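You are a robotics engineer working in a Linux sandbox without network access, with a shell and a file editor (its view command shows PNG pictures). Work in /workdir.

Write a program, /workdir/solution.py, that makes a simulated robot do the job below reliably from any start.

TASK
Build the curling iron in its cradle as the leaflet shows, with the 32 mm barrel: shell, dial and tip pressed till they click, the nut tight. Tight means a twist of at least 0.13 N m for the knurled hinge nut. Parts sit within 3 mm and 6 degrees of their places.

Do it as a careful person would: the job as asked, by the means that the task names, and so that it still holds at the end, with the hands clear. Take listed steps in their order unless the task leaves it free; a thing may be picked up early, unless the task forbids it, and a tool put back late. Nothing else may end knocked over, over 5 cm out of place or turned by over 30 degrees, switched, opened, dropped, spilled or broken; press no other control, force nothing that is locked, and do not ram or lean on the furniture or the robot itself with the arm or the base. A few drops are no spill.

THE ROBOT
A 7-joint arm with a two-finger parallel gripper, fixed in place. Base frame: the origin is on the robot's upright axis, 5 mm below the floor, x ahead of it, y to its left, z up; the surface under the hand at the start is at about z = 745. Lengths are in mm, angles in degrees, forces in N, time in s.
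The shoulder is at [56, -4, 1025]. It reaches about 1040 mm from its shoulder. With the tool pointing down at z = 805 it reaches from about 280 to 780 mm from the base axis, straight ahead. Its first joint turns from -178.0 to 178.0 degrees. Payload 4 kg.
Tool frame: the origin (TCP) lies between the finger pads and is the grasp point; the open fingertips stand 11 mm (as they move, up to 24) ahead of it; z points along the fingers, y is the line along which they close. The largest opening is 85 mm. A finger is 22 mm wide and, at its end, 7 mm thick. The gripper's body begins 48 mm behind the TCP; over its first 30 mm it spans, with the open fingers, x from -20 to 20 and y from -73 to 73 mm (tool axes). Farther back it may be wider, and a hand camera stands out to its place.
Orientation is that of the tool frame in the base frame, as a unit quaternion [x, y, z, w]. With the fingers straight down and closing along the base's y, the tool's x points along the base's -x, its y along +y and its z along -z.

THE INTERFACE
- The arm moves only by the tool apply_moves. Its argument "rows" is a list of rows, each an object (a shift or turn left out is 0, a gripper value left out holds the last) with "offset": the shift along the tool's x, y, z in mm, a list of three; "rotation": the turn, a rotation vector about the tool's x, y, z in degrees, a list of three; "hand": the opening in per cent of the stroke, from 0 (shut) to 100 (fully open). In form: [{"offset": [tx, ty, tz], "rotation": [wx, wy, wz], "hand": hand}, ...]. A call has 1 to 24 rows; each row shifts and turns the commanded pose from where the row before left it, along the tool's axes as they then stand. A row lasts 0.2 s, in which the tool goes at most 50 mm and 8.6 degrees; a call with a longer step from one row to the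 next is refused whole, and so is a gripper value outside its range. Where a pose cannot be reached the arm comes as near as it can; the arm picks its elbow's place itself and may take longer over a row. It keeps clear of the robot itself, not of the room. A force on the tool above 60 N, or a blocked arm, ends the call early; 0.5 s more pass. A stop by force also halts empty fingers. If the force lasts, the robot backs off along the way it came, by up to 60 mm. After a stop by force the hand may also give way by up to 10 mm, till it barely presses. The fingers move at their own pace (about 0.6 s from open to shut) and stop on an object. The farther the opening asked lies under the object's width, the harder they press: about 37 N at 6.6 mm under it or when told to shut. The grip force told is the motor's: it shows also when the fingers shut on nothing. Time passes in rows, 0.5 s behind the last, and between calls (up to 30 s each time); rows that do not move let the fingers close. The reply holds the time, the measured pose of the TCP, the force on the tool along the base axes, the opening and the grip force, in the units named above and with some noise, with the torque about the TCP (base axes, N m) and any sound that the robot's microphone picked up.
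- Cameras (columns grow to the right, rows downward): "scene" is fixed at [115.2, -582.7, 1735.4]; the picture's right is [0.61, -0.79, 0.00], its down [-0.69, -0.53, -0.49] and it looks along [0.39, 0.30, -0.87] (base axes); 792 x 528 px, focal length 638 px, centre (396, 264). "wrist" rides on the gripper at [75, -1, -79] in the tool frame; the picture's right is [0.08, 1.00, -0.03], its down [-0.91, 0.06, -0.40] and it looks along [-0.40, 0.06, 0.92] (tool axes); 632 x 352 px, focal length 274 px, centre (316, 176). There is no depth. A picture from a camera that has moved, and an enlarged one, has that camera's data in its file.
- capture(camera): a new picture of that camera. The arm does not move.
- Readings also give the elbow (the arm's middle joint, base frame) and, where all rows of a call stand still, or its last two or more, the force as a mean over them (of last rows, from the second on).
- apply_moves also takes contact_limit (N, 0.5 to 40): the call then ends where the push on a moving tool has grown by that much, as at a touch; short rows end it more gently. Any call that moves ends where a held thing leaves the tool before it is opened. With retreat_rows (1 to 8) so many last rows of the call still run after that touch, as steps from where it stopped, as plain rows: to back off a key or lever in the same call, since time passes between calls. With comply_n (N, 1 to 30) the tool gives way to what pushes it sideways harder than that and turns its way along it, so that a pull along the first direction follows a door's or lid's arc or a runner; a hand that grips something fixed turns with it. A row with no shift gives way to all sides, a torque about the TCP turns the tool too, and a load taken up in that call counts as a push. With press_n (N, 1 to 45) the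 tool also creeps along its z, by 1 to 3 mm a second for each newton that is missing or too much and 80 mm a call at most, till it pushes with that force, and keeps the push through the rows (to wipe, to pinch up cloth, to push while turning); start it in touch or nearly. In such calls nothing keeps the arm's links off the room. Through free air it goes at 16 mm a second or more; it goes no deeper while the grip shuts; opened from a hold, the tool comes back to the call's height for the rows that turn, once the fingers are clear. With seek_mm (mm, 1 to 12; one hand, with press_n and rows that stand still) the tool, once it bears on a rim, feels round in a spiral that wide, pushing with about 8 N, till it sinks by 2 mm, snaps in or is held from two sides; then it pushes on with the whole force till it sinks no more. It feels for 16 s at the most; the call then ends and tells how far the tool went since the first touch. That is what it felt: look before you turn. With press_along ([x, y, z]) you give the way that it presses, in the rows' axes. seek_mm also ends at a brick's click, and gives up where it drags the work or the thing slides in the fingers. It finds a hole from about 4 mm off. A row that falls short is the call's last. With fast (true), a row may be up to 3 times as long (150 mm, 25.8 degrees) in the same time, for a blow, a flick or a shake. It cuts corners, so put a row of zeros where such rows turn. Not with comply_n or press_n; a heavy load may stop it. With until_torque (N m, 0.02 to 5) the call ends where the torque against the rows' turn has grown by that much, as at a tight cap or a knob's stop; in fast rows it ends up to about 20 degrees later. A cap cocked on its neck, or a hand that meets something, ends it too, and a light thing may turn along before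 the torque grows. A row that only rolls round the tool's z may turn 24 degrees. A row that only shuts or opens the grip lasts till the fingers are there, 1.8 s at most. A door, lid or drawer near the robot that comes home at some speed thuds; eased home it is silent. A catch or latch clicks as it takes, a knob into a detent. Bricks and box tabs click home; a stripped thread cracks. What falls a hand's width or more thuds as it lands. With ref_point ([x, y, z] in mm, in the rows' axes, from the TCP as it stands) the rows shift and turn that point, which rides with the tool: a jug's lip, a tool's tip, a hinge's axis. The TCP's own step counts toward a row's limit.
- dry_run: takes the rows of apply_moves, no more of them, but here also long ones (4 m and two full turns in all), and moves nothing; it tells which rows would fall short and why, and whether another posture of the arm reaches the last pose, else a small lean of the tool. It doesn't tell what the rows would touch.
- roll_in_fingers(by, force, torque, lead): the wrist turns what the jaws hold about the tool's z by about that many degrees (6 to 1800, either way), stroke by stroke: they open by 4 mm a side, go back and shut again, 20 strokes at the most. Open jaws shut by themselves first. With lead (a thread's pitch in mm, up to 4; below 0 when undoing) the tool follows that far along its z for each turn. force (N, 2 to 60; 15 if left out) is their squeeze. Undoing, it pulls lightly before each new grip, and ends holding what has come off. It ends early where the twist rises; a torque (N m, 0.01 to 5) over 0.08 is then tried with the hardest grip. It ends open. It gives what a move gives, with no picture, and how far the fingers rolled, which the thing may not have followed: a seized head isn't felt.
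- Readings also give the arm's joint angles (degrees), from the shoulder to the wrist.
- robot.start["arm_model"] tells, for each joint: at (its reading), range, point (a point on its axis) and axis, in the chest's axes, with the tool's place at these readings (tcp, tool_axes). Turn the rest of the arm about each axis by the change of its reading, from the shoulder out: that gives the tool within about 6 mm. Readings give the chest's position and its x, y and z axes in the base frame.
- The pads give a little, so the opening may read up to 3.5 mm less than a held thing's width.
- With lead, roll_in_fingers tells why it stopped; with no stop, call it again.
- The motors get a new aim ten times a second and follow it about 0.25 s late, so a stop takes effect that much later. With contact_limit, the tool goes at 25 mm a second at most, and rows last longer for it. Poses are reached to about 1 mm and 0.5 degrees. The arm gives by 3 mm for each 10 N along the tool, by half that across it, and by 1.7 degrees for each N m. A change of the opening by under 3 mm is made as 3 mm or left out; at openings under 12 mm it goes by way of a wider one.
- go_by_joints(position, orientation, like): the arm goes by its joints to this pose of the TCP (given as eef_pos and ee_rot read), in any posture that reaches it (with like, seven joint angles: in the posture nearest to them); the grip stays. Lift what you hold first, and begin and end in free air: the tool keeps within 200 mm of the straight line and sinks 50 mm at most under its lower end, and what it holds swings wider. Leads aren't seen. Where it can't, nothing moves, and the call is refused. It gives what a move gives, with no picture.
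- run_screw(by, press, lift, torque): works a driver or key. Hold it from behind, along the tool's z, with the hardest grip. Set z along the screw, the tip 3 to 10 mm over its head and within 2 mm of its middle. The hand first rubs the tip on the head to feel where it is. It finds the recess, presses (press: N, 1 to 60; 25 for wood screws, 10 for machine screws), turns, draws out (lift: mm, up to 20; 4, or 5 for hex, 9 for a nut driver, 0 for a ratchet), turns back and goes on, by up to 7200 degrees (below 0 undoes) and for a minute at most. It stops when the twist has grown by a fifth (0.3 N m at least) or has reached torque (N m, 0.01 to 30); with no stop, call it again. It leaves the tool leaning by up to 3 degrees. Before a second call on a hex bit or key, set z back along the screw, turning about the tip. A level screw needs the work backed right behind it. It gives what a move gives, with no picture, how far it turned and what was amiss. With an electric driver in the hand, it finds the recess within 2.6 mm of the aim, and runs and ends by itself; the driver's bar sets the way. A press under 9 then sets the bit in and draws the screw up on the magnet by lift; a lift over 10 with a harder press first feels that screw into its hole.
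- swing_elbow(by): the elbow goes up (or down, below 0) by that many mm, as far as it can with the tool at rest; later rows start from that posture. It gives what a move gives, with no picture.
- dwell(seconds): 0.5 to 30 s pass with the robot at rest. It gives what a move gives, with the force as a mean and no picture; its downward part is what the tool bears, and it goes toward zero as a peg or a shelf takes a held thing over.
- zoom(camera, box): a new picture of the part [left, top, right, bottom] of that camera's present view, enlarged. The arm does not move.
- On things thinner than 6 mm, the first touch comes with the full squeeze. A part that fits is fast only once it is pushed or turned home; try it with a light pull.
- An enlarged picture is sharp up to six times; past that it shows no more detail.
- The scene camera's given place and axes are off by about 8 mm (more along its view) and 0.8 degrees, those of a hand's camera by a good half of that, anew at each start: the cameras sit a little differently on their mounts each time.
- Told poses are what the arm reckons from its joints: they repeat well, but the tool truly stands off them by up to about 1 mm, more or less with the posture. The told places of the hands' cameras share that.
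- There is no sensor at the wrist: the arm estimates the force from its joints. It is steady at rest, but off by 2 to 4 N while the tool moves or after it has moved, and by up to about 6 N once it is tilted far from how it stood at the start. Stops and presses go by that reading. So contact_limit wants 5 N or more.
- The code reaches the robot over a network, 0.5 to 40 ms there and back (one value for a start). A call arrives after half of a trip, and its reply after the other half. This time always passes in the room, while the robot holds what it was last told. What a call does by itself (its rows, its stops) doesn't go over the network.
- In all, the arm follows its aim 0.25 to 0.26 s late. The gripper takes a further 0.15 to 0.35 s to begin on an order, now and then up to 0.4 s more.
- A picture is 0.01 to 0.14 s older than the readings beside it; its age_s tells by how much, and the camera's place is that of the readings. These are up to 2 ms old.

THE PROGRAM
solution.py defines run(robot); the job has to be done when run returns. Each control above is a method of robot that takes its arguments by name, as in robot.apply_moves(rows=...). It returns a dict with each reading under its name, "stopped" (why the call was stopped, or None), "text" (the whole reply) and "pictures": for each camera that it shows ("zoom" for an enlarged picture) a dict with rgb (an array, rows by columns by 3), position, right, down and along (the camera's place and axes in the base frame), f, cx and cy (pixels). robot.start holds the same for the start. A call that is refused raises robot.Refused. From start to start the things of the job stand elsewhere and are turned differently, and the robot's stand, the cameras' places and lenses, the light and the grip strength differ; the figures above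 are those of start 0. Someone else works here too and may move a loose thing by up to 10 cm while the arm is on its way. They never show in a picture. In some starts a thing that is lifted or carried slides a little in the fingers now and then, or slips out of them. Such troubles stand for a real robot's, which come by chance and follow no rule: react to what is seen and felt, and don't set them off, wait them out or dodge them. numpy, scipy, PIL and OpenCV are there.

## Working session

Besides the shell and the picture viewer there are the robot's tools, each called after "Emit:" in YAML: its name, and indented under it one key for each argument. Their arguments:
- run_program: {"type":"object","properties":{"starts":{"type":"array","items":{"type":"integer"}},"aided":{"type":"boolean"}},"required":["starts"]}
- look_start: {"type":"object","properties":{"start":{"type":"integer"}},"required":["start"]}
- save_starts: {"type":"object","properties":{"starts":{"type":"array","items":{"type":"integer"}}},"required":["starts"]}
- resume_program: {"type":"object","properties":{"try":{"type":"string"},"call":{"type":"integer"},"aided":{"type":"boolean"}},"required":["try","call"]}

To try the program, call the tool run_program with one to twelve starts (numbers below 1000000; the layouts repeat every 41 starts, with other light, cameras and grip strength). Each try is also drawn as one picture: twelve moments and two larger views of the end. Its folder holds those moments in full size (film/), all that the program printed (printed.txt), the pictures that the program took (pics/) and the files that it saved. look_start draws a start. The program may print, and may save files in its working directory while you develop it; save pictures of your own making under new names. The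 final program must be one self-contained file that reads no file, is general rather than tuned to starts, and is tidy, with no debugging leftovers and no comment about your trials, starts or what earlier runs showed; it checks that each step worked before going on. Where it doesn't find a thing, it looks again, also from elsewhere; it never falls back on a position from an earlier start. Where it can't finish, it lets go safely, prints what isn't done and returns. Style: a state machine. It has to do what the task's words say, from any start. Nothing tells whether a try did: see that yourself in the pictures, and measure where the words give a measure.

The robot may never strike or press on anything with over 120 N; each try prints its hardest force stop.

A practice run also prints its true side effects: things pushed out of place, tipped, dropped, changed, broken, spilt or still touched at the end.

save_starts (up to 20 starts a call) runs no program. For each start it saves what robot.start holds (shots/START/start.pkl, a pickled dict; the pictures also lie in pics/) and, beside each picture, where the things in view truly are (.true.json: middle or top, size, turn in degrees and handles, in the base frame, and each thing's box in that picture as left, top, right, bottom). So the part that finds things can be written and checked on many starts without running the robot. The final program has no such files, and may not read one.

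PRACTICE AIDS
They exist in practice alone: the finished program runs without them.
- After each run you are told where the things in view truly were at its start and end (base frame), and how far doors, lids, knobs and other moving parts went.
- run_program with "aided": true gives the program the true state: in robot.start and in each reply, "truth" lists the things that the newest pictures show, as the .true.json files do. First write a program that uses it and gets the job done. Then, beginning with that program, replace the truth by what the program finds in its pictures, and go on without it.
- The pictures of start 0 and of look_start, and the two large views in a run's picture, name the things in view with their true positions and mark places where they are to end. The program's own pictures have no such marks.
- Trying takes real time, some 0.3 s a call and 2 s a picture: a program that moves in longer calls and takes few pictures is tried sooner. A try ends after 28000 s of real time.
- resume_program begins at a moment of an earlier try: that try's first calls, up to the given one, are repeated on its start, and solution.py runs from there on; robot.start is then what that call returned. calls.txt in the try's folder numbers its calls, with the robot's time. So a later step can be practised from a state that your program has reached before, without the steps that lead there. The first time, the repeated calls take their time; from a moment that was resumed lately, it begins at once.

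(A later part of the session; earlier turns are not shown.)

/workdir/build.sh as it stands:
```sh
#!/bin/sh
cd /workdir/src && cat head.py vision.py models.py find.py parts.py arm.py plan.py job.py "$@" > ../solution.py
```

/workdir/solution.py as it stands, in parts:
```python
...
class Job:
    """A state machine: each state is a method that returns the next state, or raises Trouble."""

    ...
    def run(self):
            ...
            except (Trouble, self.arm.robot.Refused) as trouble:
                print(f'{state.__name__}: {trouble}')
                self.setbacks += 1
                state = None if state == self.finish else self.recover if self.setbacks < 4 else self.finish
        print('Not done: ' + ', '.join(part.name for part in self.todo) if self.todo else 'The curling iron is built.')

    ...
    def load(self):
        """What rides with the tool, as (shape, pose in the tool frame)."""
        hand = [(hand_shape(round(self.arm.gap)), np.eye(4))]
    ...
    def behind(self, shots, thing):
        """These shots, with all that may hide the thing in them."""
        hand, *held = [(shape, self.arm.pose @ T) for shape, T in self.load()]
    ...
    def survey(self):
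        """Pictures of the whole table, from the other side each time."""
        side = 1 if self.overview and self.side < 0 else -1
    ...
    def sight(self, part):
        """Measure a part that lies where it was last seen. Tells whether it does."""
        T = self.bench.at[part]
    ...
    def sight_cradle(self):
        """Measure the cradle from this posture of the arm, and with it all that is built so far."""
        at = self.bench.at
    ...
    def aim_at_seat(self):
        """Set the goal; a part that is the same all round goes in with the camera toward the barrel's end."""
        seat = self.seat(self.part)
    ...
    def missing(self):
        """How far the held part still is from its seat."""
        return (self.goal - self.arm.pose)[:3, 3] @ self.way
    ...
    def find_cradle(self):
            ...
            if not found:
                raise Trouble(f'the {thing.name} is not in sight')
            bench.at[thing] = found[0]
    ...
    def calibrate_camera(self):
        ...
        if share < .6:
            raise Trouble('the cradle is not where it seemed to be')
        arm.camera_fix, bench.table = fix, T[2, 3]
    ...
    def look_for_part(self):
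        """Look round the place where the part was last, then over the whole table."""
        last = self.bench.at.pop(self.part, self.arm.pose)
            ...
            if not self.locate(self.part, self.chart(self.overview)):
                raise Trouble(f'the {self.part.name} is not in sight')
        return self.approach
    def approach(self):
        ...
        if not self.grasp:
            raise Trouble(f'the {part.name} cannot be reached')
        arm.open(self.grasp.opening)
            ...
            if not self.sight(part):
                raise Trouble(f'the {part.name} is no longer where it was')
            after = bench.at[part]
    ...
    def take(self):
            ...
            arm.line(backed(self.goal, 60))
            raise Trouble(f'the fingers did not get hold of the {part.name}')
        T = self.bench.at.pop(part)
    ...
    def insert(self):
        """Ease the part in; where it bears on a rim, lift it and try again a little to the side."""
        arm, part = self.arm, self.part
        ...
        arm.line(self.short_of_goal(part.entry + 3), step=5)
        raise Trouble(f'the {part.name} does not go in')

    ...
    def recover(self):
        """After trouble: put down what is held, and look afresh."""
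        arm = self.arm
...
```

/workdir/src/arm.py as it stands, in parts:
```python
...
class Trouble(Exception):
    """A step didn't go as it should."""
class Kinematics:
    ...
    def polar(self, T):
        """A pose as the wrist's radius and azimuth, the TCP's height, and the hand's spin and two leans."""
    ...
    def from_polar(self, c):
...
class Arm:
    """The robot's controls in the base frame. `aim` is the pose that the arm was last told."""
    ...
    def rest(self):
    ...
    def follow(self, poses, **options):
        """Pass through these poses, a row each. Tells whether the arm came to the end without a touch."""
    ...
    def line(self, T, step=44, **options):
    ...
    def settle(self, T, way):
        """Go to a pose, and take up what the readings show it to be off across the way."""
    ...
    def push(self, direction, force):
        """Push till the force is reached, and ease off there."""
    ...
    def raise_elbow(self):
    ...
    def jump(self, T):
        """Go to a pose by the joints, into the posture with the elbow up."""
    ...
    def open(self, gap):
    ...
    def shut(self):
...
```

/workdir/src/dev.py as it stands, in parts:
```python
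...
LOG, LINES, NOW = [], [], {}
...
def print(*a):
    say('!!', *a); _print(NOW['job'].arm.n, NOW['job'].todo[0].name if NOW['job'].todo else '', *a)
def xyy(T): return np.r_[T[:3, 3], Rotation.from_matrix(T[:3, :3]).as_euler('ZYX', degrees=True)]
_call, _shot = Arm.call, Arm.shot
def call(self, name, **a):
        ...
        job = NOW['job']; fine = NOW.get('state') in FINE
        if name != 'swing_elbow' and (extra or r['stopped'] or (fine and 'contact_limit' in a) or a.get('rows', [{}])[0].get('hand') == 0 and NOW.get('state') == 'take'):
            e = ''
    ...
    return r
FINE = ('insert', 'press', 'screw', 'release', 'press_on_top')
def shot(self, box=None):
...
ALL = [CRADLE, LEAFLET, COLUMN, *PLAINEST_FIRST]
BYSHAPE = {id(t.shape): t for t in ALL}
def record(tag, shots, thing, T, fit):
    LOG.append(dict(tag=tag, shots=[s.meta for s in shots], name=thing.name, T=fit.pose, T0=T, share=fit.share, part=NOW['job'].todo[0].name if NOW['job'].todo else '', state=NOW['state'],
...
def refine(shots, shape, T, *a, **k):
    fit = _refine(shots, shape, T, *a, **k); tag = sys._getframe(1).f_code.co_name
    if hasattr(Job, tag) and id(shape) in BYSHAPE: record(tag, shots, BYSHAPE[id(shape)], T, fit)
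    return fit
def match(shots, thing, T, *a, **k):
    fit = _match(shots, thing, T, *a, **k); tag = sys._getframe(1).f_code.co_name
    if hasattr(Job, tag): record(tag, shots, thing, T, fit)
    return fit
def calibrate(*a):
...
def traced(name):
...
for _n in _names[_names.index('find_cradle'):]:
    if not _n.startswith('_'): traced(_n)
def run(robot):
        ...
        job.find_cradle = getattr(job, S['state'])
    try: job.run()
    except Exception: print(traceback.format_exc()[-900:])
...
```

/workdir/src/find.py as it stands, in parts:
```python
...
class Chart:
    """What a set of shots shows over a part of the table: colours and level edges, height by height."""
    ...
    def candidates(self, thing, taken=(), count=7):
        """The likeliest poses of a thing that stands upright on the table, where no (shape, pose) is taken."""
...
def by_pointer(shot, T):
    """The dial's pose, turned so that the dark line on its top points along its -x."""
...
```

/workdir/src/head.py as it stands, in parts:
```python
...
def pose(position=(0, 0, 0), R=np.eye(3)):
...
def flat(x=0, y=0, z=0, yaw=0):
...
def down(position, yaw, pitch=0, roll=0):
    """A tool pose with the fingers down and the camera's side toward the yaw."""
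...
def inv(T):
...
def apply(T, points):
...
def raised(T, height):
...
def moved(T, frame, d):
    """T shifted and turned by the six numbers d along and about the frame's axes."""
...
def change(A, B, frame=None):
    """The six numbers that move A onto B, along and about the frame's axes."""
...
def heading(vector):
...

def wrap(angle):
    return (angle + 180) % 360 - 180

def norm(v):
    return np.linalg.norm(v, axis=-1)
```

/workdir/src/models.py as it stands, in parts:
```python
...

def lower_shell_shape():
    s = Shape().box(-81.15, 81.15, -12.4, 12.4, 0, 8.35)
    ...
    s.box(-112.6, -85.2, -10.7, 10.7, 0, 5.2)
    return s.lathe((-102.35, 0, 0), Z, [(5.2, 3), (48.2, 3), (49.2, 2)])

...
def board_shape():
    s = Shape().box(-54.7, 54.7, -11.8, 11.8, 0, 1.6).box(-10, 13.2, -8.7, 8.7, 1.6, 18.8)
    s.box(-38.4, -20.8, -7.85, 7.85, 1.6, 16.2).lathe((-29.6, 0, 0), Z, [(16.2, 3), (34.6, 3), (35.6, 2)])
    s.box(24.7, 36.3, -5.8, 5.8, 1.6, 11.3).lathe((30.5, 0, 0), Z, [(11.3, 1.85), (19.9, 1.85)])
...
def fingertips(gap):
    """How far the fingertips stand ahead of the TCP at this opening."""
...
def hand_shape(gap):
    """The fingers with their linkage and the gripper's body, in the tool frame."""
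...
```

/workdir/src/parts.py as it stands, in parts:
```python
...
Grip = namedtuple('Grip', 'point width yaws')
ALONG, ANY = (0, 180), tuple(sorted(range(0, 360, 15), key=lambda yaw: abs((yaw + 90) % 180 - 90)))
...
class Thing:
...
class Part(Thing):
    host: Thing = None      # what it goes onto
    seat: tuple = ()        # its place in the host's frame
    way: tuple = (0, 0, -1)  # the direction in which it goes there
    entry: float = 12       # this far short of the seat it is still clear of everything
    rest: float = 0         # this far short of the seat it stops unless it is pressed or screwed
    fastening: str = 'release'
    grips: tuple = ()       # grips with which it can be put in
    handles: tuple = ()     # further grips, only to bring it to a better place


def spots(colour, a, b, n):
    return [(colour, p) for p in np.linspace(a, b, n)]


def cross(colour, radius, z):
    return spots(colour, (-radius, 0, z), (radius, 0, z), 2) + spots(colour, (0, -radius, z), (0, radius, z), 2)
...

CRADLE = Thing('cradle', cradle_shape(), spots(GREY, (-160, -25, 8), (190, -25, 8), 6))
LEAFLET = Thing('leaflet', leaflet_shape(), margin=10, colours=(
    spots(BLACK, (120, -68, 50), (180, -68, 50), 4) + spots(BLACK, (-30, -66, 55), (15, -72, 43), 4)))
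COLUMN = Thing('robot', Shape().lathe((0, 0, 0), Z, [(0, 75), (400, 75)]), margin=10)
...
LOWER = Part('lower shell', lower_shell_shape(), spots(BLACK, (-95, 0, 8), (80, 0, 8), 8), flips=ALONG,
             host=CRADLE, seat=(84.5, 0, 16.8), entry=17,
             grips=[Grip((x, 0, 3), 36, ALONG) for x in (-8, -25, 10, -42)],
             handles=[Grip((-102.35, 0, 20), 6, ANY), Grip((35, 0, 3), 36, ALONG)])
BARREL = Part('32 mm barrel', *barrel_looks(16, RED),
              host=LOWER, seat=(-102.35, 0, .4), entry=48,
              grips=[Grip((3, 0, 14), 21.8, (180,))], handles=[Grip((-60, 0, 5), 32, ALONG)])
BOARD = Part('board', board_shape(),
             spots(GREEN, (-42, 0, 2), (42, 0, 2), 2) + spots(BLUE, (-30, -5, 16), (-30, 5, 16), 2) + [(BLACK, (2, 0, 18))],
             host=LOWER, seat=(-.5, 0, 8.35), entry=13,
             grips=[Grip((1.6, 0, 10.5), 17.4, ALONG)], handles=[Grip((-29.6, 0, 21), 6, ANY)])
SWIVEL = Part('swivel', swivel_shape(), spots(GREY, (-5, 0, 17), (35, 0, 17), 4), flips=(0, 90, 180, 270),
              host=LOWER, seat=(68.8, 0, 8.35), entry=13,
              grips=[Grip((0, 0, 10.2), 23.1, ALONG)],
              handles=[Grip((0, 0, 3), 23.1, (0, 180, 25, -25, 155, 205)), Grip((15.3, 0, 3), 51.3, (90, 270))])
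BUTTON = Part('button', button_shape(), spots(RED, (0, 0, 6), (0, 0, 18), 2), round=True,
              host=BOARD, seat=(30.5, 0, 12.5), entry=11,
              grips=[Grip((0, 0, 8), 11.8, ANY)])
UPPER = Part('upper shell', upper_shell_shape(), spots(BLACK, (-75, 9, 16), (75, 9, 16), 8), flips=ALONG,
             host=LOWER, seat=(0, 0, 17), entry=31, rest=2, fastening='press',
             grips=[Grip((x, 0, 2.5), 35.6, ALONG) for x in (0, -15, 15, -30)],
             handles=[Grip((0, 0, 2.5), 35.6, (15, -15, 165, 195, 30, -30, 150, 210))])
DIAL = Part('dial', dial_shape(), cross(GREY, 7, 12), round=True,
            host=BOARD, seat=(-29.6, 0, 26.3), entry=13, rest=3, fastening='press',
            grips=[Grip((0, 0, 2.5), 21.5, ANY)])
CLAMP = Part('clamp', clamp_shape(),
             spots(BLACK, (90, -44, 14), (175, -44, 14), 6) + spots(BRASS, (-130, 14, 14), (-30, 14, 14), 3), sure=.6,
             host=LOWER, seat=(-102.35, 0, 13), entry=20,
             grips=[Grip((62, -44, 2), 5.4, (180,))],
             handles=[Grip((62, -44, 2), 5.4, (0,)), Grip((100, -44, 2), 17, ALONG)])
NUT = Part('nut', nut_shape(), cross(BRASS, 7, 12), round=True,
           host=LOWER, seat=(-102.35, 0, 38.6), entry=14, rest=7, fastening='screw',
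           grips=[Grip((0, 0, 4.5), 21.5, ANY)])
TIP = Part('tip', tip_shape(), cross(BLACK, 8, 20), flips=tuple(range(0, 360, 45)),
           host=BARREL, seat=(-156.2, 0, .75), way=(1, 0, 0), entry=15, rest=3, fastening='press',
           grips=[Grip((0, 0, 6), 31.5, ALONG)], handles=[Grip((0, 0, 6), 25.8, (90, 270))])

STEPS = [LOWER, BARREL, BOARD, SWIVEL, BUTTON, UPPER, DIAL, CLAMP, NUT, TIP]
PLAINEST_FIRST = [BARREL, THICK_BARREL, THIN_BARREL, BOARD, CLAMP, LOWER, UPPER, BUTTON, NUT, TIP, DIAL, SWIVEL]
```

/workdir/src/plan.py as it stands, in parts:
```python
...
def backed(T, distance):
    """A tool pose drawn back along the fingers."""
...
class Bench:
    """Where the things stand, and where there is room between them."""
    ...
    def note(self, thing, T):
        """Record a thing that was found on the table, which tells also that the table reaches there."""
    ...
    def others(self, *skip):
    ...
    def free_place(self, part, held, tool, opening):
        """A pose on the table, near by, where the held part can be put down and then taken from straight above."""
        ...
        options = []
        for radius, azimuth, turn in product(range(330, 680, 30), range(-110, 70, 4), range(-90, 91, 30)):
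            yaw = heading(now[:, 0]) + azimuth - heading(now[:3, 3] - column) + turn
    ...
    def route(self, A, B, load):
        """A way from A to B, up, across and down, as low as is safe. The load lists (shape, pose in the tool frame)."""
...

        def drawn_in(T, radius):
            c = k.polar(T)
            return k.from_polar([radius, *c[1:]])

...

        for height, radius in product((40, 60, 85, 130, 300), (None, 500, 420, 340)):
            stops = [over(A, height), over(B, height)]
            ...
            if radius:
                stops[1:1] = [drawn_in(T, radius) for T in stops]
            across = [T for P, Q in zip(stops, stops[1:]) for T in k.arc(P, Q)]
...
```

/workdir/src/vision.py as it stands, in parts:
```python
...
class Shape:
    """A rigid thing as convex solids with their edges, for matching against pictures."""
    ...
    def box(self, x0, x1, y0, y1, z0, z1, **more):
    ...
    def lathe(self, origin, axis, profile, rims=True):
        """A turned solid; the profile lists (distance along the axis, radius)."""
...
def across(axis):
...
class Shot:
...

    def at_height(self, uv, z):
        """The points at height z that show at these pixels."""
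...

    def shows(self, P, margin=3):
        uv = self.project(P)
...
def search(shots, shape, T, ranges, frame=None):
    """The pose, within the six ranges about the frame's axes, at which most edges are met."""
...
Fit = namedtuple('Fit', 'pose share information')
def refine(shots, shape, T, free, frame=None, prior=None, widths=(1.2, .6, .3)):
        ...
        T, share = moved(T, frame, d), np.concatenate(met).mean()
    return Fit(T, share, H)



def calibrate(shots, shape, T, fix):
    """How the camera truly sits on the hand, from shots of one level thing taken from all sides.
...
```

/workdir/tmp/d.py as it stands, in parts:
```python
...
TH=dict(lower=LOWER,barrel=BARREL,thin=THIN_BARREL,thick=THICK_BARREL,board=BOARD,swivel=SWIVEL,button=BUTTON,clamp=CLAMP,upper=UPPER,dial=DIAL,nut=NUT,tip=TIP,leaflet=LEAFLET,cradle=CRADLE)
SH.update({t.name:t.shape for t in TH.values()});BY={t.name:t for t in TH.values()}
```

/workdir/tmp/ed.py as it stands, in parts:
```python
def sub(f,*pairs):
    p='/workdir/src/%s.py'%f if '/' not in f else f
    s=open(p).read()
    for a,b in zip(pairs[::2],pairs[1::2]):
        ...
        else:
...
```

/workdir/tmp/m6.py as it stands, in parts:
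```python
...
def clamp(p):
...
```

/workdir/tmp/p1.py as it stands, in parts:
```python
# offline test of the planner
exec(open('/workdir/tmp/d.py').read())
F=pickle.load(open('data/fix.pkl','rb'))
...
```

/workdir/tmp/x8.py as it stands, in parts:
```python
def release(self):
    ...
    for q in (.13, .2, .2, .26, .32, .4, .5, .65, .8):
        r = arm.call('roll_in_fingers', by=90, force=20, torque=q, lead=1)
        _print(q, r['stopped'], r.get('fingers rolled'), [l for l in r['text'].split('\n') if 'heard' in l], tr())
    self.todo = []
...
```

View /workdir/shots/19/pics/000_scene.png

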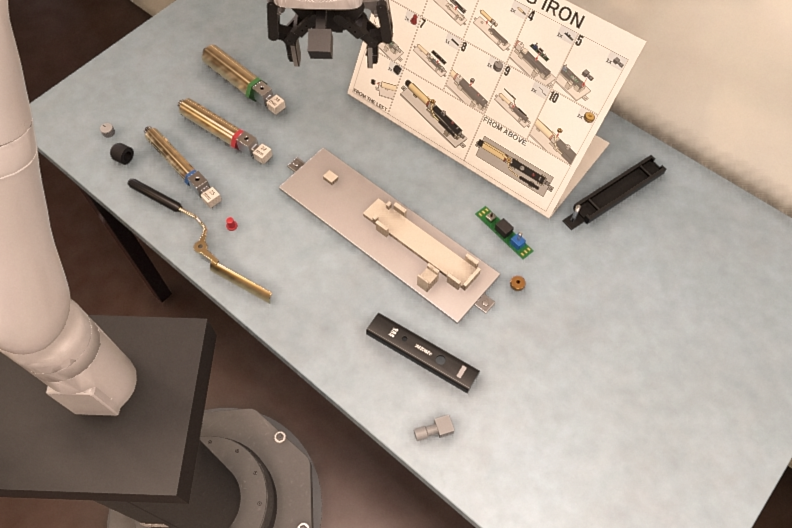

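```bash
cd /workdir && cp -r src src_bak1 && cat > tmp/e6.py <<'E'
exec(open('/workdir/tmp/ed.py').read())
sub('head', ('def wrap', 'def norm'), '')
sub('vision', ('    def at_height', '    def shows'), '', "    return Fit(T, share, H)\n\n\n\n", "    return Fit(T, share, H)\n\n\n")
sub('/workdir/tmp/d.py', "def xyy(T)", "def wrap(a): return (a+180)%360-180\ndef xyy(T)")
sub('models',
 "    return s.lathe((-102.35, 0, 0), Z, [(5.2, 3), (48.2, 3), (49.2, 2)])", "    return stud(s)",
 "def lower_shell_shape():", '''def stud(shape):
    return shape.lathe((-102.35, 0, 0), Z, [(5.2, 3), (48.2, 3), (49.2, 2)])


def dial_shaft(shape):
    return shape.lathe((-29.6, 0, 0), Z, [(16.2, 3), (34.6, 3), (35.6, 2)])


def lower_shell_shape():''',
 "    s.box(-38.4, -20.8, -7.85, 7.85, 1.6, 16.2).lathe((-29.6, 0, 0), Z, [(16.2, 3), (34.6, 3), (35.6, 2)])", "    dial_shaft(s).box(-38.4, -20.8, -7.85, 7.85, 1.6, 16.2)")
sub('parts',
 ("    host: Thing = None", "\n\ndef spots"), '''    host: Thing = None      # what it goes onto
    seat: tuple = ()        # its place in the host's frame
    peg: Shape = None       # the piece of the host to aim by, where the rest is hidden
    play: tuple = (.8, .8, 0, 0, 0, .3)     # how far the host may have shifted and turned
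    way: tuple = (0, 0, -1)     # the direction in which it goes to its seat
    entry: float = 12       # this far short of the seat it is still clear of everything
    rest: float = 0         # this far short of the seat the fastening takes over
    fastening: str = 'release'
    forces: tuple = (12, 20, 30, 40)    # the pushes that are tried till it clicks
    top: tuple = ()         # where the shut fingers may press it down
    disturbs: tuple = ()    # earlier parts that may shift as it goes in
    sag: tuple = (0, 0)     # how far it may roll and pitch in the fingers
    grips: tuple = ()       # grips with which it can be put in
    handles: tuple = ()     # further grips, only to bring it to a better place
''',
 "host=CRADLE, seat=(84.5, 0, 16.8), entry=17,", "host=CRADLE, seat=(84.5, 0, 16.8), play=(), entry=17, top=(0, 0, 8.35), sag=(0, .5),",
 "host=LOWER, seat=(-102.35, 0, .4), entry=48,", "host=LOWER, seat=(-102.35, 0, .4), entry=48, top=(-30, 0, 32.5), sag=(0, .5),",
 "host=LOWER, seat=(-.5, 0, 8.35), entry=13,", "host=LOWER, seat=(-.5, 0, 8.35), entry=13, top=(1.6, 0, 18.8), sag=(0, .5),",
 "host=LOWER, seat=(68.8, 0, 8.35), entry=13,", "host=LOWER, seat=(69.5, 0, 8.35), entry=13, top=(-6, 0, 17.6),",
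 "host=BOARD, seat=(30.5, 0, 12.5), entry=11,", "host=BOARD, seat=(30.5, 0, 12.1), entry=11, rest=7, fastening='twist',\n              top=(0, 0, 19), disturbs=[BOARD, SWIVEL],",
 "host=LOWER, seat=(0, 0, 17), entry=31, rest=2, fastening='press',", "host=LOWER, seat=(0, 0, 17), play=(), entry=31, rest=2, fastening='press', top=(2, 0, 17),",
 "host=BOARD, seat=(-29.6, 0, 26.3), entry=13, rest=3, fastening='press',", "host=BOARD, seat=(-29.6, 0, 26.3), peg=dial_shaft(Shape(.7)), play=SHIFT,\n            entry=13, rest=3, fastening='press', top=(0, 0, 14),",
 "host=LOWER, seat=(-102.35, 0, 13), entry=20,", "host=LOWER, seat=(-102.35, 0, 13), peg=stud(Shape(.7)), play=SHIFT,\n             entry=34, rest=14, fastening='lay', sag=(.5, .5),",
 "host=LOWER, seat=(-102.35, 0, 38.6), entry=14, rest=7, fastening='screw',", "host=LOWER, seat=(-102.35, 0, 38.6), peg=stud(Shape(.7)), play=SHIFT,\n           entry=14, rest=7, fastening='screw',",
 "host=BARREL, seat=(-156.2, 0, .75), way=(1, 0, 0), entry=15, rest=3, fastening='press',\n           grips=[Grip((0, 0, 6), 31.5, ALONG)], handles=[Grip((0, 0, 6), 25.8, (90, 270))])",
 "host=BARREL, seat=(-156.2, 0, .75), play=(.8, .5, 0, 0, 0, 2.5), way=(1, 0, 0),\n           entry=15, rest=3, fastening='press', forces=(10, 15, 20, 25), disturbs=[UPPER, BARREL, CLAMP],\n           grips=[Grip((0, 0, 6), 31.5, (0,))],\n           handles=[Grip((0, 0, 6), 31.5, (180,)), Grip((0, 0, 6), 25.8, (90, 270))])",
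 "CRADLE = Thing(", "SHIFT = (1, 1, 0, 0, 0, 0)\nCRADLE = Thing(")
sub('plan',
 "        def drawn_in(T, radius):\n            c = k.polar(T)\n            return k.from_polar([radius, *c[1:]])",
 "        def drawn_in(T, radius, swing):\n            _, azimuth, *rest = k.polar(T)\n            return k.from_polar([radius, azimuth + swing, *rest])",
 "        for height, radius in product((40, 60, 85, 130, 300), (None, 500, 420, 340)):", "        for swing, height, radius in product((0, -15, 15), (40, 60, 85, 130, 300), (None, 500, 420, 340)):",
 "drawn_in(T, radius) for T in stops", "drawn_in(T, radius, swing) for T in stops",
 "range(-90, 91, 30)", "range(-120, 121, 30)")
E
python3 tmp/e6.py && cat > src/job.py <<'E'

# ---------------------------------------------------------------- the job

NUT_TORQUE = .26    # N m; twice what counts as tight, since the arm only estimates it
PATIENCE = 7        # setbacks with one part before the job is given up


class Job:
    """A state machine: each state is a method that returns the next state, or raises Trouble."""

    def __init__(self, robot):
        self.arm = Arm(robot)
        self.bench = Bench(self.arm.kinematics)
        self.todo = list(STEPS)
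        self.overview = []      # the newest shots of the whole table
        self.side = 1           # which way round the camera looked for them
        self.grasp = None       # how the part is, or is to be, taken
        self.held = None        # the pose of the held part in the tool frame
        self.goal = None        # the tool's pose at which the part is gripped, or is in its seat
        self.failed = []        # grasps that went wrong
        self.setbacks = 0

    @property
    def part(self):
        return self.todo[0]

    def run(self):
        state = self.find_cradle
        while state:
            try:
                state = state()
            except (Trouble, self.arm.robot.Refused) as trouble:
                print(f'{state.__name__}: {trouble}')
                self.setbacks += 1
                state = None if state == self.finish else self.recover if self.setbacks < PATIENCE + 3 else self.finish
        print('Not done: ' + ', '.join(part.name for part in self.todo) if self.todo else 'The curling iron is built.')

    # ------------------------------------------------------------ moving and looking

    def load(self):
        """What rides with the tool, as (shape, pose in the tool frame)."""
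        hand = [(hand_shape(round(self.arm.gap)), np.eye(4))]
        return hand if self.held is None else hand + [(self.part.shape, self.held)]

    def travel(self, T):
        self.arm.follow(self.bench.route(self.arm.aim, T, self.load()))
        self.arm.raise_elbow()

    def behind(self, shots, thing):
        """These shots, with all that may hide the thing in them."""
        hand, *held = [(shape, self.arm.pose @ T) for shape, T in self.load()]
        for shot in shots:
            shot.hiders = [hand] + (held if thing in self.bench.at else []) + self.bench.others(thing, COLUMN)
        return shots

    def close_ups(self, thing, T, margin=6, piece=None):
        return self.behind(self.arm.shots(apply(T, (piece or thing.shape).cloud), margin), thing)

    def overlook(self, radius, azimuth):
        """A picture from high above, with the camera looking sideways."""
        self.travel(self.arm.kinematics.from_polar((radius, azimuth, self.bench.table + 380, 90 * self.side, 0, 0)))
        return self.arm.shot()

    def survey(self):
        """Pictures of the whole table, from the other side each time."""
        self.side = -self.side
        self.arm.shut()
        self.overview = [self.overlook(560, azimuth + 8 * self.side) for azimuth in range(65, -101, -15)]

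    def chart(self, shots, corner=(-180, -1020), size=(1224, 1728)):
        for shot in shots:
            shot.cam = shot.told @ self.arm.camera_fix
            shot.hiders[1:] = [(LEAFLET.shape, self.bench.at[LEAFLET])] if LEAFLET in self.bench.at else []
        return Chart(shots, self.bench.table, corner, size)

    def locate(self, thing, chart):
        """Look at the likeliest places of a thing in enlarged pictures, and note where it is."""
        self.bench.at.pop(thing, None)
        best = Fit(None, thing.sure - .15, None)
        for T in chart.candidates(thing, self.bench.others())[:3]:
            cloud = apply(T, thing.shape.cloud)
            views = [s for s in chart.shots if s.shows(cloud).any()]
            if views and best.share < thing.sure:
                view = max(views, key=lambda s: s.shows(cloud, 10).mean() / norm(s.cam[:3, 3] - cloud.mean(0)) ** .5)
                self.travel(view.hiders[0][1])
                fit = match(self.close_ups(thing, T, 35 if len(thing.flips) > 1 else 10), thing, T)
                best = fit if fit.share > best.share else best
        if best.pose is not None:
            self.bench.note(thing, best.pose)
        return best.pose is not None

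    def sight(self, part):
        """Measure a part that lies where it was last seen. Tells whether it does."""
        T = self.bench.at[part]
        shots = self.close_ups(part, T)
        fit = match(shots, part, T, flips=(0,))
        if fit.share > part.sure:
            self.bench.at[part] = by_pointer(shots[0], fit.pose) if part is DIAL else fit.pose
        return fit.share > part.sure

    def sight_cradle(self):
        """Measure the cradle from this posture of the arm, and with it all that is built so far."""
        at = self.bench.at
        fit = refine(self.behind([self.arm.shot()], CRADLE), CRADLE.shape, at[CRADLE], (.7, .7, .5, 0, 0, .1))
        shift = fit.pose @ inv(at[CRADLE])
        for thing in [CRADLE, *STEPS[:len(STEPS) - len(self.todo)]]:
            at[thing] = shift @ at[thing]

    def sight_host(self):
        """Measure what the held part goes onto."""
        part, T = self.part, self.bench.at[self.part.host]
        shape = part.peg or part.host.shape
        shots = self.close_ups(part.host, T, piece=part.peg)
        fit = refine(shots, shape, search(shots, shape, T, part.play), part.play)
        if fit.share > .7:
            self.bench.at[part.host] = fit.pose

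    def sight_held(self):
        """Measure the part in the fingers. Tells how far it has slid there, as six numbers in the tool frame."""
        part = self.part
        shots, tool = self.close_ups(part, self.arm.pose @ self.held), self.arm.pose
        for shot in shots:
            shot.cam = shots[-1].cam
        T, pads, (roll, pitch), spin = tool @ self.held, tool @ flat(z=18), part.sag, .2 * (not part.round)
        fit = refine(shots, part.shape, T, (1, .3, 0, roll, pitch, spin), pads)
        T = search(shots, part.shape, T, (6, 0, 6, 24 * roll, 6, 0), pads)
        loose = refine(shots, part.shape, T, (3, .3, 3, 6 * roll, 3, spin), pads, widths=(2, 1.2, .6, .3))
        slid = change(tool @ self.held, loose.pose, pads)
        if loose.share > fit.share + .05 and (norm(slid[:3]) > 1.5 or norm(slid[3:]) > 2.5):
            fit = loose
        else:
            slid = np.zeros(6)
        if fit.share < .5:
            raise Trouble(f'the {part.name} does not lie in the fingers as it should')
        self.held = inv(tool) @ (by_pointer(shots[0], fit.pose) if part is DIAL else fit.pose)
        return slid

    def sight_built(self, part):
        """Measure a part that is put in, from two sides. Tells whether it sits in its seat."""
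        at = self.bench.at
        outward = np.sign(at[CRADLE][:3, 1] @ (at[CRADLE][:3, 3] - self.arm.kinematics.column))
        middle = apply(inv(at[CRADLE]) @ self.seat(part), part.shape.cloud)[:, 0].mean()
        shots = []
        for x, y in ((-45, -85), (45, -135)):
            self.travel(at[CRADLE] @ down((middle + x, y * outward, 130), 90 * outward))
            if not shots:
                self.sight_cradle()
            shots += self.close_ups(part, self.seat(part))
        seat, turn = self.seat(part), 250 / norm(part.shape.hull).max()
        starts = [seat, search(shots, part.shape, seat, (3, 3, 6, 0, turn, 0))]
        fit = max((refine(shots, part.shape, T, (3, 3, 3, 1, 3, 2 * (not part.round))) for T in starts),
                  key=lambda fit: fit.share)
        off = apply(fit.pose, part.shape.hull) - apply(seat, part.shape.hull)
        sits = fit.share > part.sure and abs(off[:, 2]).max() < 2 and norm(off.mean(0)) < 2.5
        at[part] = moved(seat, seat, change(seat, fit.pose) * (1, 1, 0, 0, 0, 1)) if sits else fit.pose
        return sits

    def press_down(self, part, force):
        """Press on a part that is put in, with the shut fingers."""
        arm = self.arm
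        arm.shut()
        above = raised(self.seat(part) @ down(part.top, 180), fingertips(0) + 14)
        self.travel(above)
        arm.line(raised(above, -18), step=1.6, contact_limit=6)
        if force > 6:
            arm.push(-Z, force)
        arm.line(raised(above, 30), step=9)

    def seat(self, part):
        return self.bench.at[part.host] @ pose(part.seat)

    def aim_at_seat(self):
        """Set the goal; a part that is the same all round goes in with the camera toward the barrel's end."""
        seat = self.seat(self.part)
        if self.part in (BUTTON, NUT):
            seat = seat @ flat(yaw=180 - heading(inv(self.held)[:, 0]))
        self.goal = seat @ inv(self.held)

    @property
    def way(self):
        return self.bench.at[self.part.host][:3, :3] @ self.part.way

    def short_of_goal(self, distance):
        return pose(-distance * self.way) @ self.goal

    @property
    def missing(self):
        """How far the held part still is from its seat."""
        return (self.goal - self.arm.pose)[:3, 3] @ self.way

    @property
    def astray(self):
        """How far the tool is to the side of its way to the goal."""
        return (self.arm.pose - self.short_of_goal(self.missing))[:3, 3]

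    @property
    def clicked(self):
        return 'snap' in self.arm.heard

    # ------------------------------------------------------------ states

    def find_cradle(self):
        arm, bench, k = self.arm, self.bench, self.arm.kinematics
        arm.line(raised(arm.aim, bench.table + 350 - arm.aim[2, 3]))
        arm.jump(k.from_polar((470, -20, bench.table + 350, -30, 0, 0)))
        self.survey()
        bench.at.pop(LEAFLET, None)
        chart = self.chart(self.overview, (100, -900), (900, 1260))
        for thing in (CRADLE, LEAFLET):
            found = chart.candidates(thing, bench.others(thing))
            if not found:
                raise Trouble(f'the {thing.name} is not in sight')
            bench.at[thing] = found[0]
        T = search(self.overview, CRADLE.shape, bench.at[CRADLE], (8, 8, 12, 0, 0, 1.5))
        bench.at[CRADLE] = refine(self.overview, CRADLE.shape, T, (9, 9, 9, 0, 0, 2), widths=(3, 2, 1)).pose
        return self.calibrate_camera

    def calibrate_camera(self):
        arm, bench = self.arm, self.bench
        middle = apply(bench.at[CRADLE], (30, -25, 130))
        azimuth = heading(middle - arm.kinematics.column)
        arm.open(85)
        shots = []
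        for spin, pitch in ((-145, 0), (-90, 22), (-90, -22), (-30, 0), (30, 0), (90, 22), (90, -22), (145, 0)):
            self.travel(down(middle, azimuth + spin, pitch))
            shots.append(arm.shot())
        T, fix, share = calibrate(shots, CRADLE.shape, bench.at[CRADLE], arm.camera_fix)
        if share < .6:
            raise Trouble('the cradle is not where it seemed to be')
        arm.camera_fix, bench.table = fix, T[2, 3]
        bench.note(CRADLE, T)
        arm.shut()
        return self.take_stock

    def take_stock(self):
        bench = self.bench
        T = bench.at.pop(LEAFLET)
        found = self.chart(self.overview, T[:2, 3] - 300, (600, 600)).candidates(LEAFLET, count=2)
        bench.note(LEAFLET, found[0] if found else T)
        for again in (False, True):
            missing = [thing for thing in PLAINEST_FIRST if thing not in bench.at]
            if missing:
                if again:
                    self.survey()
                chart = self.chart(self.overview)
                for thing in missing:
                    self.locate(thing, chart)
        return self.approach

    def look_for_part(self):
        """Look round the place where the part was last, then over the whole table."""
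        last = self.bench.at.pop(self.part, self.arm.pose)
        radius, azimuth, *_ = self.arm.kinematics.polar(down(last[:3, 3], 0))
        self.arm.shut()
        shots = [self.overlook(np.clip(radius, 350, 560), azimuth + turn * self.side) for turn in (-10, 5, 20)]
        if not self.locate(self.part, self.chart(shots, last[:2, 3] - 300, (600, 600))):
            self.survey()
            if not self.locate(self.part, self.chart(self.overview)):
                raise Trouble(f'the {self.part.name} is not in sight')
        return self.approach

    def approach(self):
        arm, bench, part = self.arm, self.bench, self.part
        if part not in bench.at:
            return self.look_for_part
        self.grasp = bench.grasp(part, bench.at[part], failed=self.failed)
        if not self.grasp:
            raise Trouble(f'the {part.name} cannot be reached')
        arm.open(self.grasp.opening)
        tool = bench.at[part] @ self.grasp.tool
        self.travel(backed(tool, 90))
        for distance in (90, 35):
            arm.line(backed(tool, distance), **({} if distance == 90 else {'contact_limit': 12}))
            before = bench.at[part]
            if not self.sight(part):
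                arm.line(backed(tool, 90))
                raise Lost(f'the {part.name} is no longer where it was')
            after = bench.at[part]
            tool = (pose((after - before)[:3, 3]) if part.round else after @ inv(before)) @ tool
        self.goal = tool
        return self.take

    def take(self):
        arm, part, grasp = self.arm, self.part, self.grasp
        arm.settle(backed(self.goal, 30), self.goal[:3, 2])
        free = arm.line(self.goal, contact_limit=10) or norm((self.goal - arm.pose)[:3, 3]) < 2
        if free:
            arm.shut()
        if not free or not -3 < arm.gap - grasp.width < (2 if grasp.final else 15):
            self.failed.append(grasp)
            arm.open(grasp.opening)
            arm.line(backed(self.goal, 60))
            raise Trouble(f'the fingers did not get hold of the {part.name}')
        T = self.bench.at.pop(part)
        off = change(arm.pose, self.goal)
        self.held = pose(off[:3] * (1, 0, 1)) @ inv(self.goal) @ T
        arm.line(raised(arm.aim, 25), step=13)
        return self.carry if grasp.final and self.sits_well(self.sight_held()) else self.set_down

    def sits_well(self, slid):
        """Whether a part that slid so far in the fingers can still be put in."""
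        return not slid.any() or self.part is not NUT and norm(slid[:3]) < 4 and norm(slid[3:]) < 6

    def set_down(self):
        """Put the part on a free place of the table, to take it afresh."""
        arm, bench, part = self.arm, self.bench, self.part
        T = bench.free_place(part, self.held, arm.aim, self.grasp.opening)
        tool = T @ inv(self.held)
        self.travel(raised(tool, 20))
        arm.line(raised(tool, -3), step=3, contact_limit=7)
        arm.open(self.grasp.opening)
        bench.at[part], self.held = T, None
        arm.line(raised(arm.aim, 60), step=20)
        return self.approach if self.setbacks < PATIENCE else self.finish

    def carry(self):
        self.aim_at_seat()
        self.travel(raised(self.short_of_goal(self.part.entry), 18))
        if not self.sits_well(self.sight_held()):
            raise Trouble(f'the {self.part.name} slid in the fingers')
        self.sight_cradle()
        if self.part.play:
            self.sight_host()
        self.aim_at_seat()
        return self.insert

    def insert(self):
        """Ease the part in; where it bears on a rim, lift it and try again a little to the side."""
        arm, part = self.arm, self.part
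        sides = np.array(across(self.way))
        grid = np.array(list(product(np.arange(-2.4, 2.5, .2), repeat=2))) @ sides
        chance, clear = np.exp(-norm(grid) / .6), part.entry
        arm.heard = ''
        for _ in range(25):
            arm.settle(pose(grid[chance.argmax()]) @ self.short_of_goal(clear), self.way)
            arm.line(pose((clear + 4 - part.rest) * self.way) @ arm.aim, step=1.2, contact_limit=6)
            if part.rest + .8 < self.missing < 5:
                arm.push(self.way, 11)
            if self.missing < part.rest + 1.6:
                return getattr(self, part.fastening)
            chance *= 1 - .9 * np.exp(-(norm(grid - self.astray) / .5) ** 4)
            clear = self.missing + 2.5
            arm.line(pose(-2.5 * self.way) @ arm.aim)
        arm.line(self.short_of_goal(part.entry + 3), step=5)
        raise Trouble(f'the {part.name} does not go in')

    def twist(self):
        """Work the button down its tight pin, turning it to and fro."""
        arm, pin = self.arm, self.goal @ self.held
        for _ in range(14):
            start, advance = arm.aim, 1.5 * self.way - .5 * self.astray
            turns = enumerate((8, 16, 8, 0, -8, -16, -8, 0), 1)
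            path = [pose(advance * i / 8) @ moved(start, pin, (0, 0, 0, 0, 0, turn)) for i, turn in turns]
            if not arm.follow(path, contact_limit=40) or self.missing < -.8:
                break
        return self.release

    def press(self):
        for force in self.part.forces:
            if not self.clicked:
                self.arm.push(self.way, force)
        if self.part is not TIP:
            return self.release
        if not self.clicked:
            self.arm.line(self.short_of_goal(TIP.entry + 3), step=3)
            raise Trouble('the tip does not click')
        return self.straighten

    def straighten(self):
        """Swing the barrel, which the nut drags along a little, back into line by its tip."""
        at = self.bench.at
        aside = (inv(at[CRADLE]) @ self.arm.pose @ self.held)[1, 3]
        swing = moved(np.eye(4), at[BARREL], (0, 0, 0, 0, 0, np.degrees(aside / -TIP.seat[0])))
        self.arm.line(swing @ self.arm.pose, step=1)
        self.goal, at[BARREL] = swing @ self.goal, swing @ at[BARREL]
        return self.release

    def lay(self):
        """Lower the clamp. It rolls in the fingers unfelt if its ring has caught on the stud, so look first."""
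        self.sight_held()
        ring = apply(self.goal @ self.held, (0, 0, 0)) - self.seat(CLAMP)[:3, 3]
        if ring[2] > 2.8:
            self.arm.line(raised(self.arm.aim, 25), step=5)
            raise Trouble('the ring of the clamp missed the stud')
        self.arm.line(pose((self.missing + 2) * self.way) @ self.arm.aim, step=1.2, contact_limit=6)
        return self.release

    def screw(self):
        """Turn the nut till a fresh grip with the full twist moves it no farther."""
        arm = self.arm
        for _ in range(9):
            reply = arm.call('roll_in_fingers', by=1800, force=20, torque=NUT_TORQUE, lead=1)
            arm.aim = arm.pose
            if 'torque asked for' in (reply['stopped'] or '') and reply['fingers rolled'] < 10:
                return self.release
        self.let_go()
        raise Trouble('the nut does not get tight')

    def let_go(self):
        arm = self.arm
        arm.line(arm.pose, step=3)
        arm.open(self.grasp.width + 8)
        self.bench.at[self.part], self.held = self.goal @ self.held, None
        arm.line(raised(arm.aim, 25), step=9)
        arm.line(raised(arm.aim, 35))

    def release(self):
        self.let_go()
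        return self.check

    def check(self):
        """See that the part sits, and those next to it too; press down what has not clicked or stands proud."""
        self.arm.shut()
        for part in [self.part, *self.part.disturbs]:
            unclicked = part is self.part and part.fastening == 'press'
            for force in (*((6, 6) if part is SWIVEL else (25, 40)), None):
                if self.sight_built(part) and (self.clicked or not unclicked):
                    break
                off = change(self.seat(part), self.bench.at[part])
                if not force or not part.top or norm(off[:2]) > 3:
                    raise Trouble(f'the {part.name} does not sit as it should')
                self.press_down(part, force)
        self.todo.pop(0)
        self.setbacks = 0
        return self.approach if self.todo else self.finish

    def recover(self):
        """After trouble: put down what is held, and look afresh."""
        arm = self.arm
        if self.held is not None:
            arm.rest()
            if arm.gap > self.grasp.width - 3:
                return self.set_down
            self.held = None
        if self.setbacks >= PATIENCE:
            return self.finish
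        if not self.bench.covered:
            return self.find_cradle
        return self.look_for_part

    def finish(self):
        arm = self.arm
        radius, azimuth, _, spin, _, _ = arm.kinematics.polar(arm.aim)
        self.travel(arm.kinematics.from_polar((420, azimuth, self.bench.table + 300, np.clip(spin, -120, 120), 0, 0)))


def run(robot):
    Job(robot).run()
E
sed -i 's/raise Lost(/raise Trouble(/' src/job.py
cat > tmp/e7.py <<'E'
exec(open('/workdir/tmp/ed.py').read())
sub('dev', "FINE = ('insert', 'press', 'screw', 'release', 'press_on_top')", "FINE = ('insert', 'press', 'screw', 'release', 'check', 'lay', 'twist')",
 "    if not _n.startswith('_'): traced(_n)", "    if not _n.startswith('_') and _n not in ('sits_well', 'let_go'): traced(_n)",
 "BYSHAPE = {id(t.shape): t for t in ALL}", "BYSHAPE = {id(t.shape): t for t in ALL}\nBYSHAPE.update({id(t.peg): Thing('peg ' + t.name, t.peg) for t in STEPS if t.peg})",
 "tag = sys._getframe(1).f_code.co_name\n    if hasattr(Job, tag) and id", "tag = sys._getframe(1).f_code.co_name\n    if tag == '<genexpr>': tag = sys._getframe(2).f_code.co_name\n    if tag == 'sight_built': T = NOW['job'].seat(BYSHAPE[id(shape)])\n    if tag == 'sight_held': T = NOW['job'].arm.pose @ NOW['job'].held\n    if tag == 'sight_host': T = NOW['job'].bench.at[NOW['job'].part.host]\n    if hasattr(Job, tag) and id",
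 "    try: job.run()", "    global PATIENCE; PATIENCE = 3\n    try: job.run()")
sub('/workdir/tmp/d.py', "BY={t.name:t for t in TH.values()}", "BY={t.name:t for t in TH.values()};SH.update({'peg '+t.name:t.peg for t in STEPS if t.peg})")
E
python3 tmp/e7.py; ./build.sh && python3 tmp/lint.py; ./build.sh dev.py; python3 tmp/p1.py 19 11 5
```

```text
unused []
unused methods ['Job.twist', 'Job.press', 'Job.lay', 'Job.screw']
19 12s lower shell room 1.5; lower shell w6/14 lean[ 15. -10.  -0.] by 357; clamp room 5.8
11 2s lower shell w36/50 lean[180. -20.  -6.] by 112
5 9s lower shell w6/20 lean[-105.  -40.    0.] by 255; lower shell room 5.5; swivel w51/65 lean[-90. -20.   0.] by 121
```

Emit:
run_program:
  starts: [14,2,13,3]
  aided: true

```text
start 14: the program ran to its end; ended at 416 s after 330 calls; force stops 0; side effects: none; picture: runs/030_start14/film.png
truly, at the start (base frame, mm): lower handle shell middle [537.0, -378.0, 763.0], turned -85.0 degrees; medium barrel middle [494.0, 256.0, 755.0], turned 84.0 degrees; control board middle [286.0, -389.0, 756.0], turned -150.0 degrees; cord swivel middle [443.0, -406.0, 747.0], turned 39.0 degrees; power button middle [388.0, 424.0, 748.0], turned -167.0 degrees; iron clamp middle [385.0, -132.0, 752.0], turned 91.0 degrees; upper handle shell middle [301.0, -514.0, 747.0], turned -167.0 degrees; heat dial middle [355.0, -403.0, 745.0], turned 147.0 degrees; knurled hinge nut middle [413.0, 93.0, 745.0], turned 130.0 degrees; cool tip middle [398.0, 364.0, 754.0], turned 175.0 degrees; leaflet middle [785.0, -172.0, 871.0], turned -102.0 degrees
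truly, at the end (base frame, mm): lower handle shell middle [507.0, -146.0, 780.0], turned -97.0 degrees; medium barrel middle [494.0, 256.0, 755.0], turned 84.0 degrees; control board middle [286.0, -389.0, 756.0], turned -150.0 degrees; cord swivel middle [443.0, -406.0, 747.0], turned 39.0 degrees; power button middle [388.0, 424.0, 748.0], turned -167.0 degrees; iron clamp middle [385.0, -132.0, 752.0], turned 91.0 degrees; upper handle shell middle [301.0, -514.0, 747.0], turned -167.0 degrees; heat dial middle [355.0, -403.0, 745.0], turned 147.0 degrees; knurled hinge nut middle [413.0, 93.0, 745.0], turned 130.0 degrees; cool tip middle [398.0, 364.0, 754.0], turned 175.0 degrees
182 lower shell check: the lower shell does not sit as it should
255 lower shell look_for_part: the lower shell is not in sight
329 lower shell look_for_part: the lower shell is not in sight
330 lower shell Not done: lower shell, 32 mm barrel, board, swivel, button, upper shell, dial, clamp, nut, tip
cpu 37

start 2: the program ran to its end; ended at 682 s after 579 calls; force stops 0; side effects: none; picture: runs/030_start2/film.png
truly, at the start (base frame, mm): lower handle shell middle [357.0, -253.0, 763.0], turned -27.0 degrees; medium barrel middle [485.0, 352.0, 755.0], turned 91.0 degrees; control board middle [376.0, -341.0, 756.0], turned -44.0 degrees; cord swivel middle [512.0, -389.0, 747.0], turned -114.0 degrees; power button middle [462.0, 499.0, 748.0], turned -158.0 degrees; iron clamp middle [307.0, 35.0, 752.0], turned -85.0 degrees; upper handle shell middle [376.0, -559.0, 747.0], turned -157.0 degrees; heat dial middle [439.0, 143.0, 745.0], turned -97.0 degrees; knurled hinge nut middle [588.0, -192.0, 745.0], turned -18.0 degrees; cool tip middle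 [348.0, 448.0, 754.0], turned -143.0 degrees
truly, at the end (base frame, mm): lower handle shell middle [526.0, -82.0, 780.0], turned -93.0 degrees; medium barrel middle [533.0, 62.0, 773.0], turned -92.0 degrees; cord swivel middle [522.0, -181.0, 772.0], turned -93.0 degrees; power button middle [524.0, -127.0, 785.0], turned -71.0 degrees; iron clamp middle [307.0, 35.0, 752.0], turned -85.0 degrees; upper handle shell middle [526.0, -96.0, 781.0], turned -93.0 degrees; heat dial middle [439.0, 143.0, 745.0], turned -97.0 degrees; knurled hinge nut middle [588.0, -192.0, 745.0], turned -18.0 degrees; cool tip middle [348.0, 448.0, 754.0], turned -143.0 degrees
266 swivel approach: the swivel is no longer where it was
476 upper shell check: the upper shell does not sit as it should
550 upper shell look_for_part: the upper shell is not in sight
578 upper shell approach: the upper shell is no longer where it was
579 upper shell Not done: upper shell, dial, clamp, nut, tip
cpu 37

start 13: the program ran to its end; ended at 666 s after 537 calls; force stops 0; side effects: none; picture: runs/030_start13/film.png
truly, at the start (base frame, mm): lower handle shell middle [633.0, -328.0, 768.0], turned 108.0 degrees; medium barrel middle [481.0, 297.0, 760.0], turned 92.0 degrees; control board middle [493.0, -420.0, 761.0], turned -99.0 degrees; cord swivel middle [410.0, -252.0, 752.0], turned 65.0 degrees; power button middle [391.0, 455.0, 753.0], turned 41.0 degrees; iron clamp middle [366.0, -20.0, 757.0], turned -60.0 degrees; upper handle shell middle [497.0, -542.0, 752.0], turned 180.0 degrees; heat dial middle [347.0, 187.0, 750.0], turned -146.0 degrees; knurled hinge nut middle [773.0, -424.0, 750.0], turned -66.0 degrees; cool tip middle [336.0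, 288.0, 759.0], turned -158.0 degrees
truly, at the end (base frame, mm): lower handle shell middle [544.0, -102.0, 785.0], turned -86.0 degrees; medium barrel middle [534.0, 42.0, 778.0], turned -86.0 degrees; control board middle [545.0, -116.0, 786.0], turned -86.0 degrees; cord swivel middle [552.0, -201.0, 777.0], turned -86.0 degrees; power button middle [547.0, -146.0, 790.0], turned 134.0 degrees; iron clamp middle [366.0, -20.0, 757.0], turned -60.0 degrees; upper handle shell middle [497.0, -542.0, 752.0], turned 180.0 degrees; heat dial middle [347.0, 187.0, 750.0], turned -146.0 degrees; knurled hinge nut middle [773.0, -424.0, 750.0], turned -66.0 degrees; cool tip middle [336.0, 288.0, 759.0], turned -158.0 degrees
394 button check: the button does not sit as it should
463 button look_for_part: the button is not in sight
536 button look_for_part: the button is not in sight
537 button Not done: button, upper shell, dial, clamp, nut, tip
cpu 33

start 3: the program ran to its end; ended at 882 s after 633 calls; force stops 0; side effects: none; picture: runs/030_start3/film.png
truly, at the start (base frame, mm): lower handle shell middle [355.0, -708.0, 757.0], turned -11.0 degrees; medium barrel middle [636.0, -7.0, 749.0], turned 49.0 degrees; control board middle [318.0, -511.0, 750.0], turned -2.0 degrees; cord swivel middle [415.0, -104.0, 741.0], turned -51.0 degrees; power button middle [136.0, -463.0, 742.0], turned 93.0 degrees; iron clamp middle [290.0, -321.0, 746.0], turned -112.0 degrees; upper handle shell middle [463.0, -563.0, 741.0], turned -149.0 degrees; heat dial middle [274.0, -211.0, 739.0], turned -101.0 degrees; knurled hinge nut middle [235.0, -502.0, 739.0], turned -24.0 degrees; cool tip middle [577.0, 169.0, 748.0], turned 156.0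 degrees
truly, at the end (base frame, mm): lower handle shell middle [457.0, -374.0, 774.0], turned -123.0 degrees; medium barrel middle [535.0, -253.0, 766.0], turned -125.0 degrees; cord swivel middle [404.0, -458.0, 766.0], turned -122.0 degrees; power button middle [435.0, -411.0, 778.0], turned 149.0 degrees; iron clamp middle [479.0, -310.0, 776.0], turned -123.0 degrees; upper handle shell middle [450.0, -386.0, 775.0], turned -123.0 degrees; heat dial middle [467.0, -361.0, 790.0], turned -129.0 degrees; knurled hinge nut middle [505.0, -301.0, 795.0], turned 36.0 degrees; cool tip middle [577.0, 169.0, 748.0], turned 156.0 degrees
557 nut check: the nut does not sit as it should
619 nut approach: the nut cannot be reached
632 nut approach: the nut cannot be reached
633 nut Not done: nut, tip
cpu 36
```

```bash
cd /workdir; for r in 14 2 13 3; do echo == $r; grep -h 'sight_built' runs/030_start$r/log.txt | sed 's/sight_built//; s/  */ /g' | awk 'NR%2==0'; done
```

```text
== 14
 #24 lower shell 2 0.99 [-0.66 0.5 2.18 0.93 1.21 -0.22]
 #27 lower shell 2 0.99 [-0.68 0.45 1.94 1.08 1. -0.13]
 #30 lower shell 2 0.99 [-0.67 0.38 1.89 1.01 1.12 -0.13]
== 2
 #22 lower shell 4 0.98 [-0.39 -0.48 0.34 0.07 0.23 -0. ]
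 #33 32 mm barrel 4 1.00 [-0.02 0.29 0.07 -0.22 0.07 0.14]
 #44 board 2 0.98 [0.52 0.77 0.44 0.07 0.06 0.16]
 #58 swivel 2 1.00 [-0.65 0.23 1.69 0.02 0.81 0. ]
 #69 button 1 0.98 [-0.5 -0.22 1.07 -0.11 -0.17 -0. ]
 #72 board 2 0.88 [ 0.93 0.63 2.85 0.58 -2.78 1.11]
 #75 swivel 2 1.00 [-0.62 0.93 1.79 0.03 0.88 0.25]
 #78 swivel 2 1.00 [-0.6 0.88 1.75 0.04 0.83 0.33]
 #88 upper shell 4 0.97 [-0.09 0.41 1.66 -0.88 0.57 0.1 ]
 #91 upper shell 4 0.97 [-0.17 0.54 1.79 -0.71 0.64 0.06]
 #94 upper shell 4 0.97 [-0.09 0.53 1.71 -0.73 0.62 0.04]
== 13
 #22 lower shell 2 0.99 [-0.32 0.19 0.46 -0.87 0.75 -0.03]
 #33 32 mm barrel 2 1.00 [ 0.73 0. 0.26 -1.16 0.13 -0.03]
 #44 board 2 0.91 [-0.15 -2.66 -5.99 -0.42 -4.69 0.53]
 #55 swivel 1 0.98 [-0.65 -0.48 3.6 -0.77 5.6 -0.32]
 #58 swivel 1 1.00 [ 1.92 -0.12 0.6 0.06 -5.7 0.18]
 #69 button 1 0.00 [-0. -0. 0. -0. 0. -0.]
 #72 button 1 0.00 [ 0. 0. 0. -0. 0. 0.]
 #75 button 1 0.00 [-0. 0. 0. -0. 0. -0.]
== 3
 #24 lower shell 2 1.00 [-0.21 0.09 -0.29 -0.45 -0.12 0.13]
 #35 32 mm barrel 2 1.00 [ 0.67 -0.23 -0. -0.19 0.07 0.15]
 #46 board 1 0.98 [-0.32 0.47 0.6 0.43 0.19 0.17]
 #57 swivel 1 1.00 [-0.2 -0.21 0.84 0.63 9.78 0.27]
 #60 swivel 1 1.00 [-0.73 -0.16 1. 0.54 -0.02 0.26]
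 #71 button 1 1.00 [ 0.07 0.13 0.34 -0.07 -0.21 -0. ]
 #74 board 1 0.98 [ 0.71 -0.07 0.61 0.49 0.15 0.76]
 #77 swivel 1 0.99 [-0.59 -0.25 1.11 0.59 -0.12 0.43]
 #87 upper shell 2 0.94 [-1.53 -0.38 4.87 -0.52 1.74 0.36]
 #98 dial 1 1.00 [-0.53 0.2 -0.07 0.45 0.6 0. ]
 #111 clamp 5 0.94 [ 0.62 0.05 1.29 1.35 -0.41 -0.39]
 #122 nut 1 0.99 [ 2.54 0.97 0.33 -0.62 -10.62 -0.05]
```

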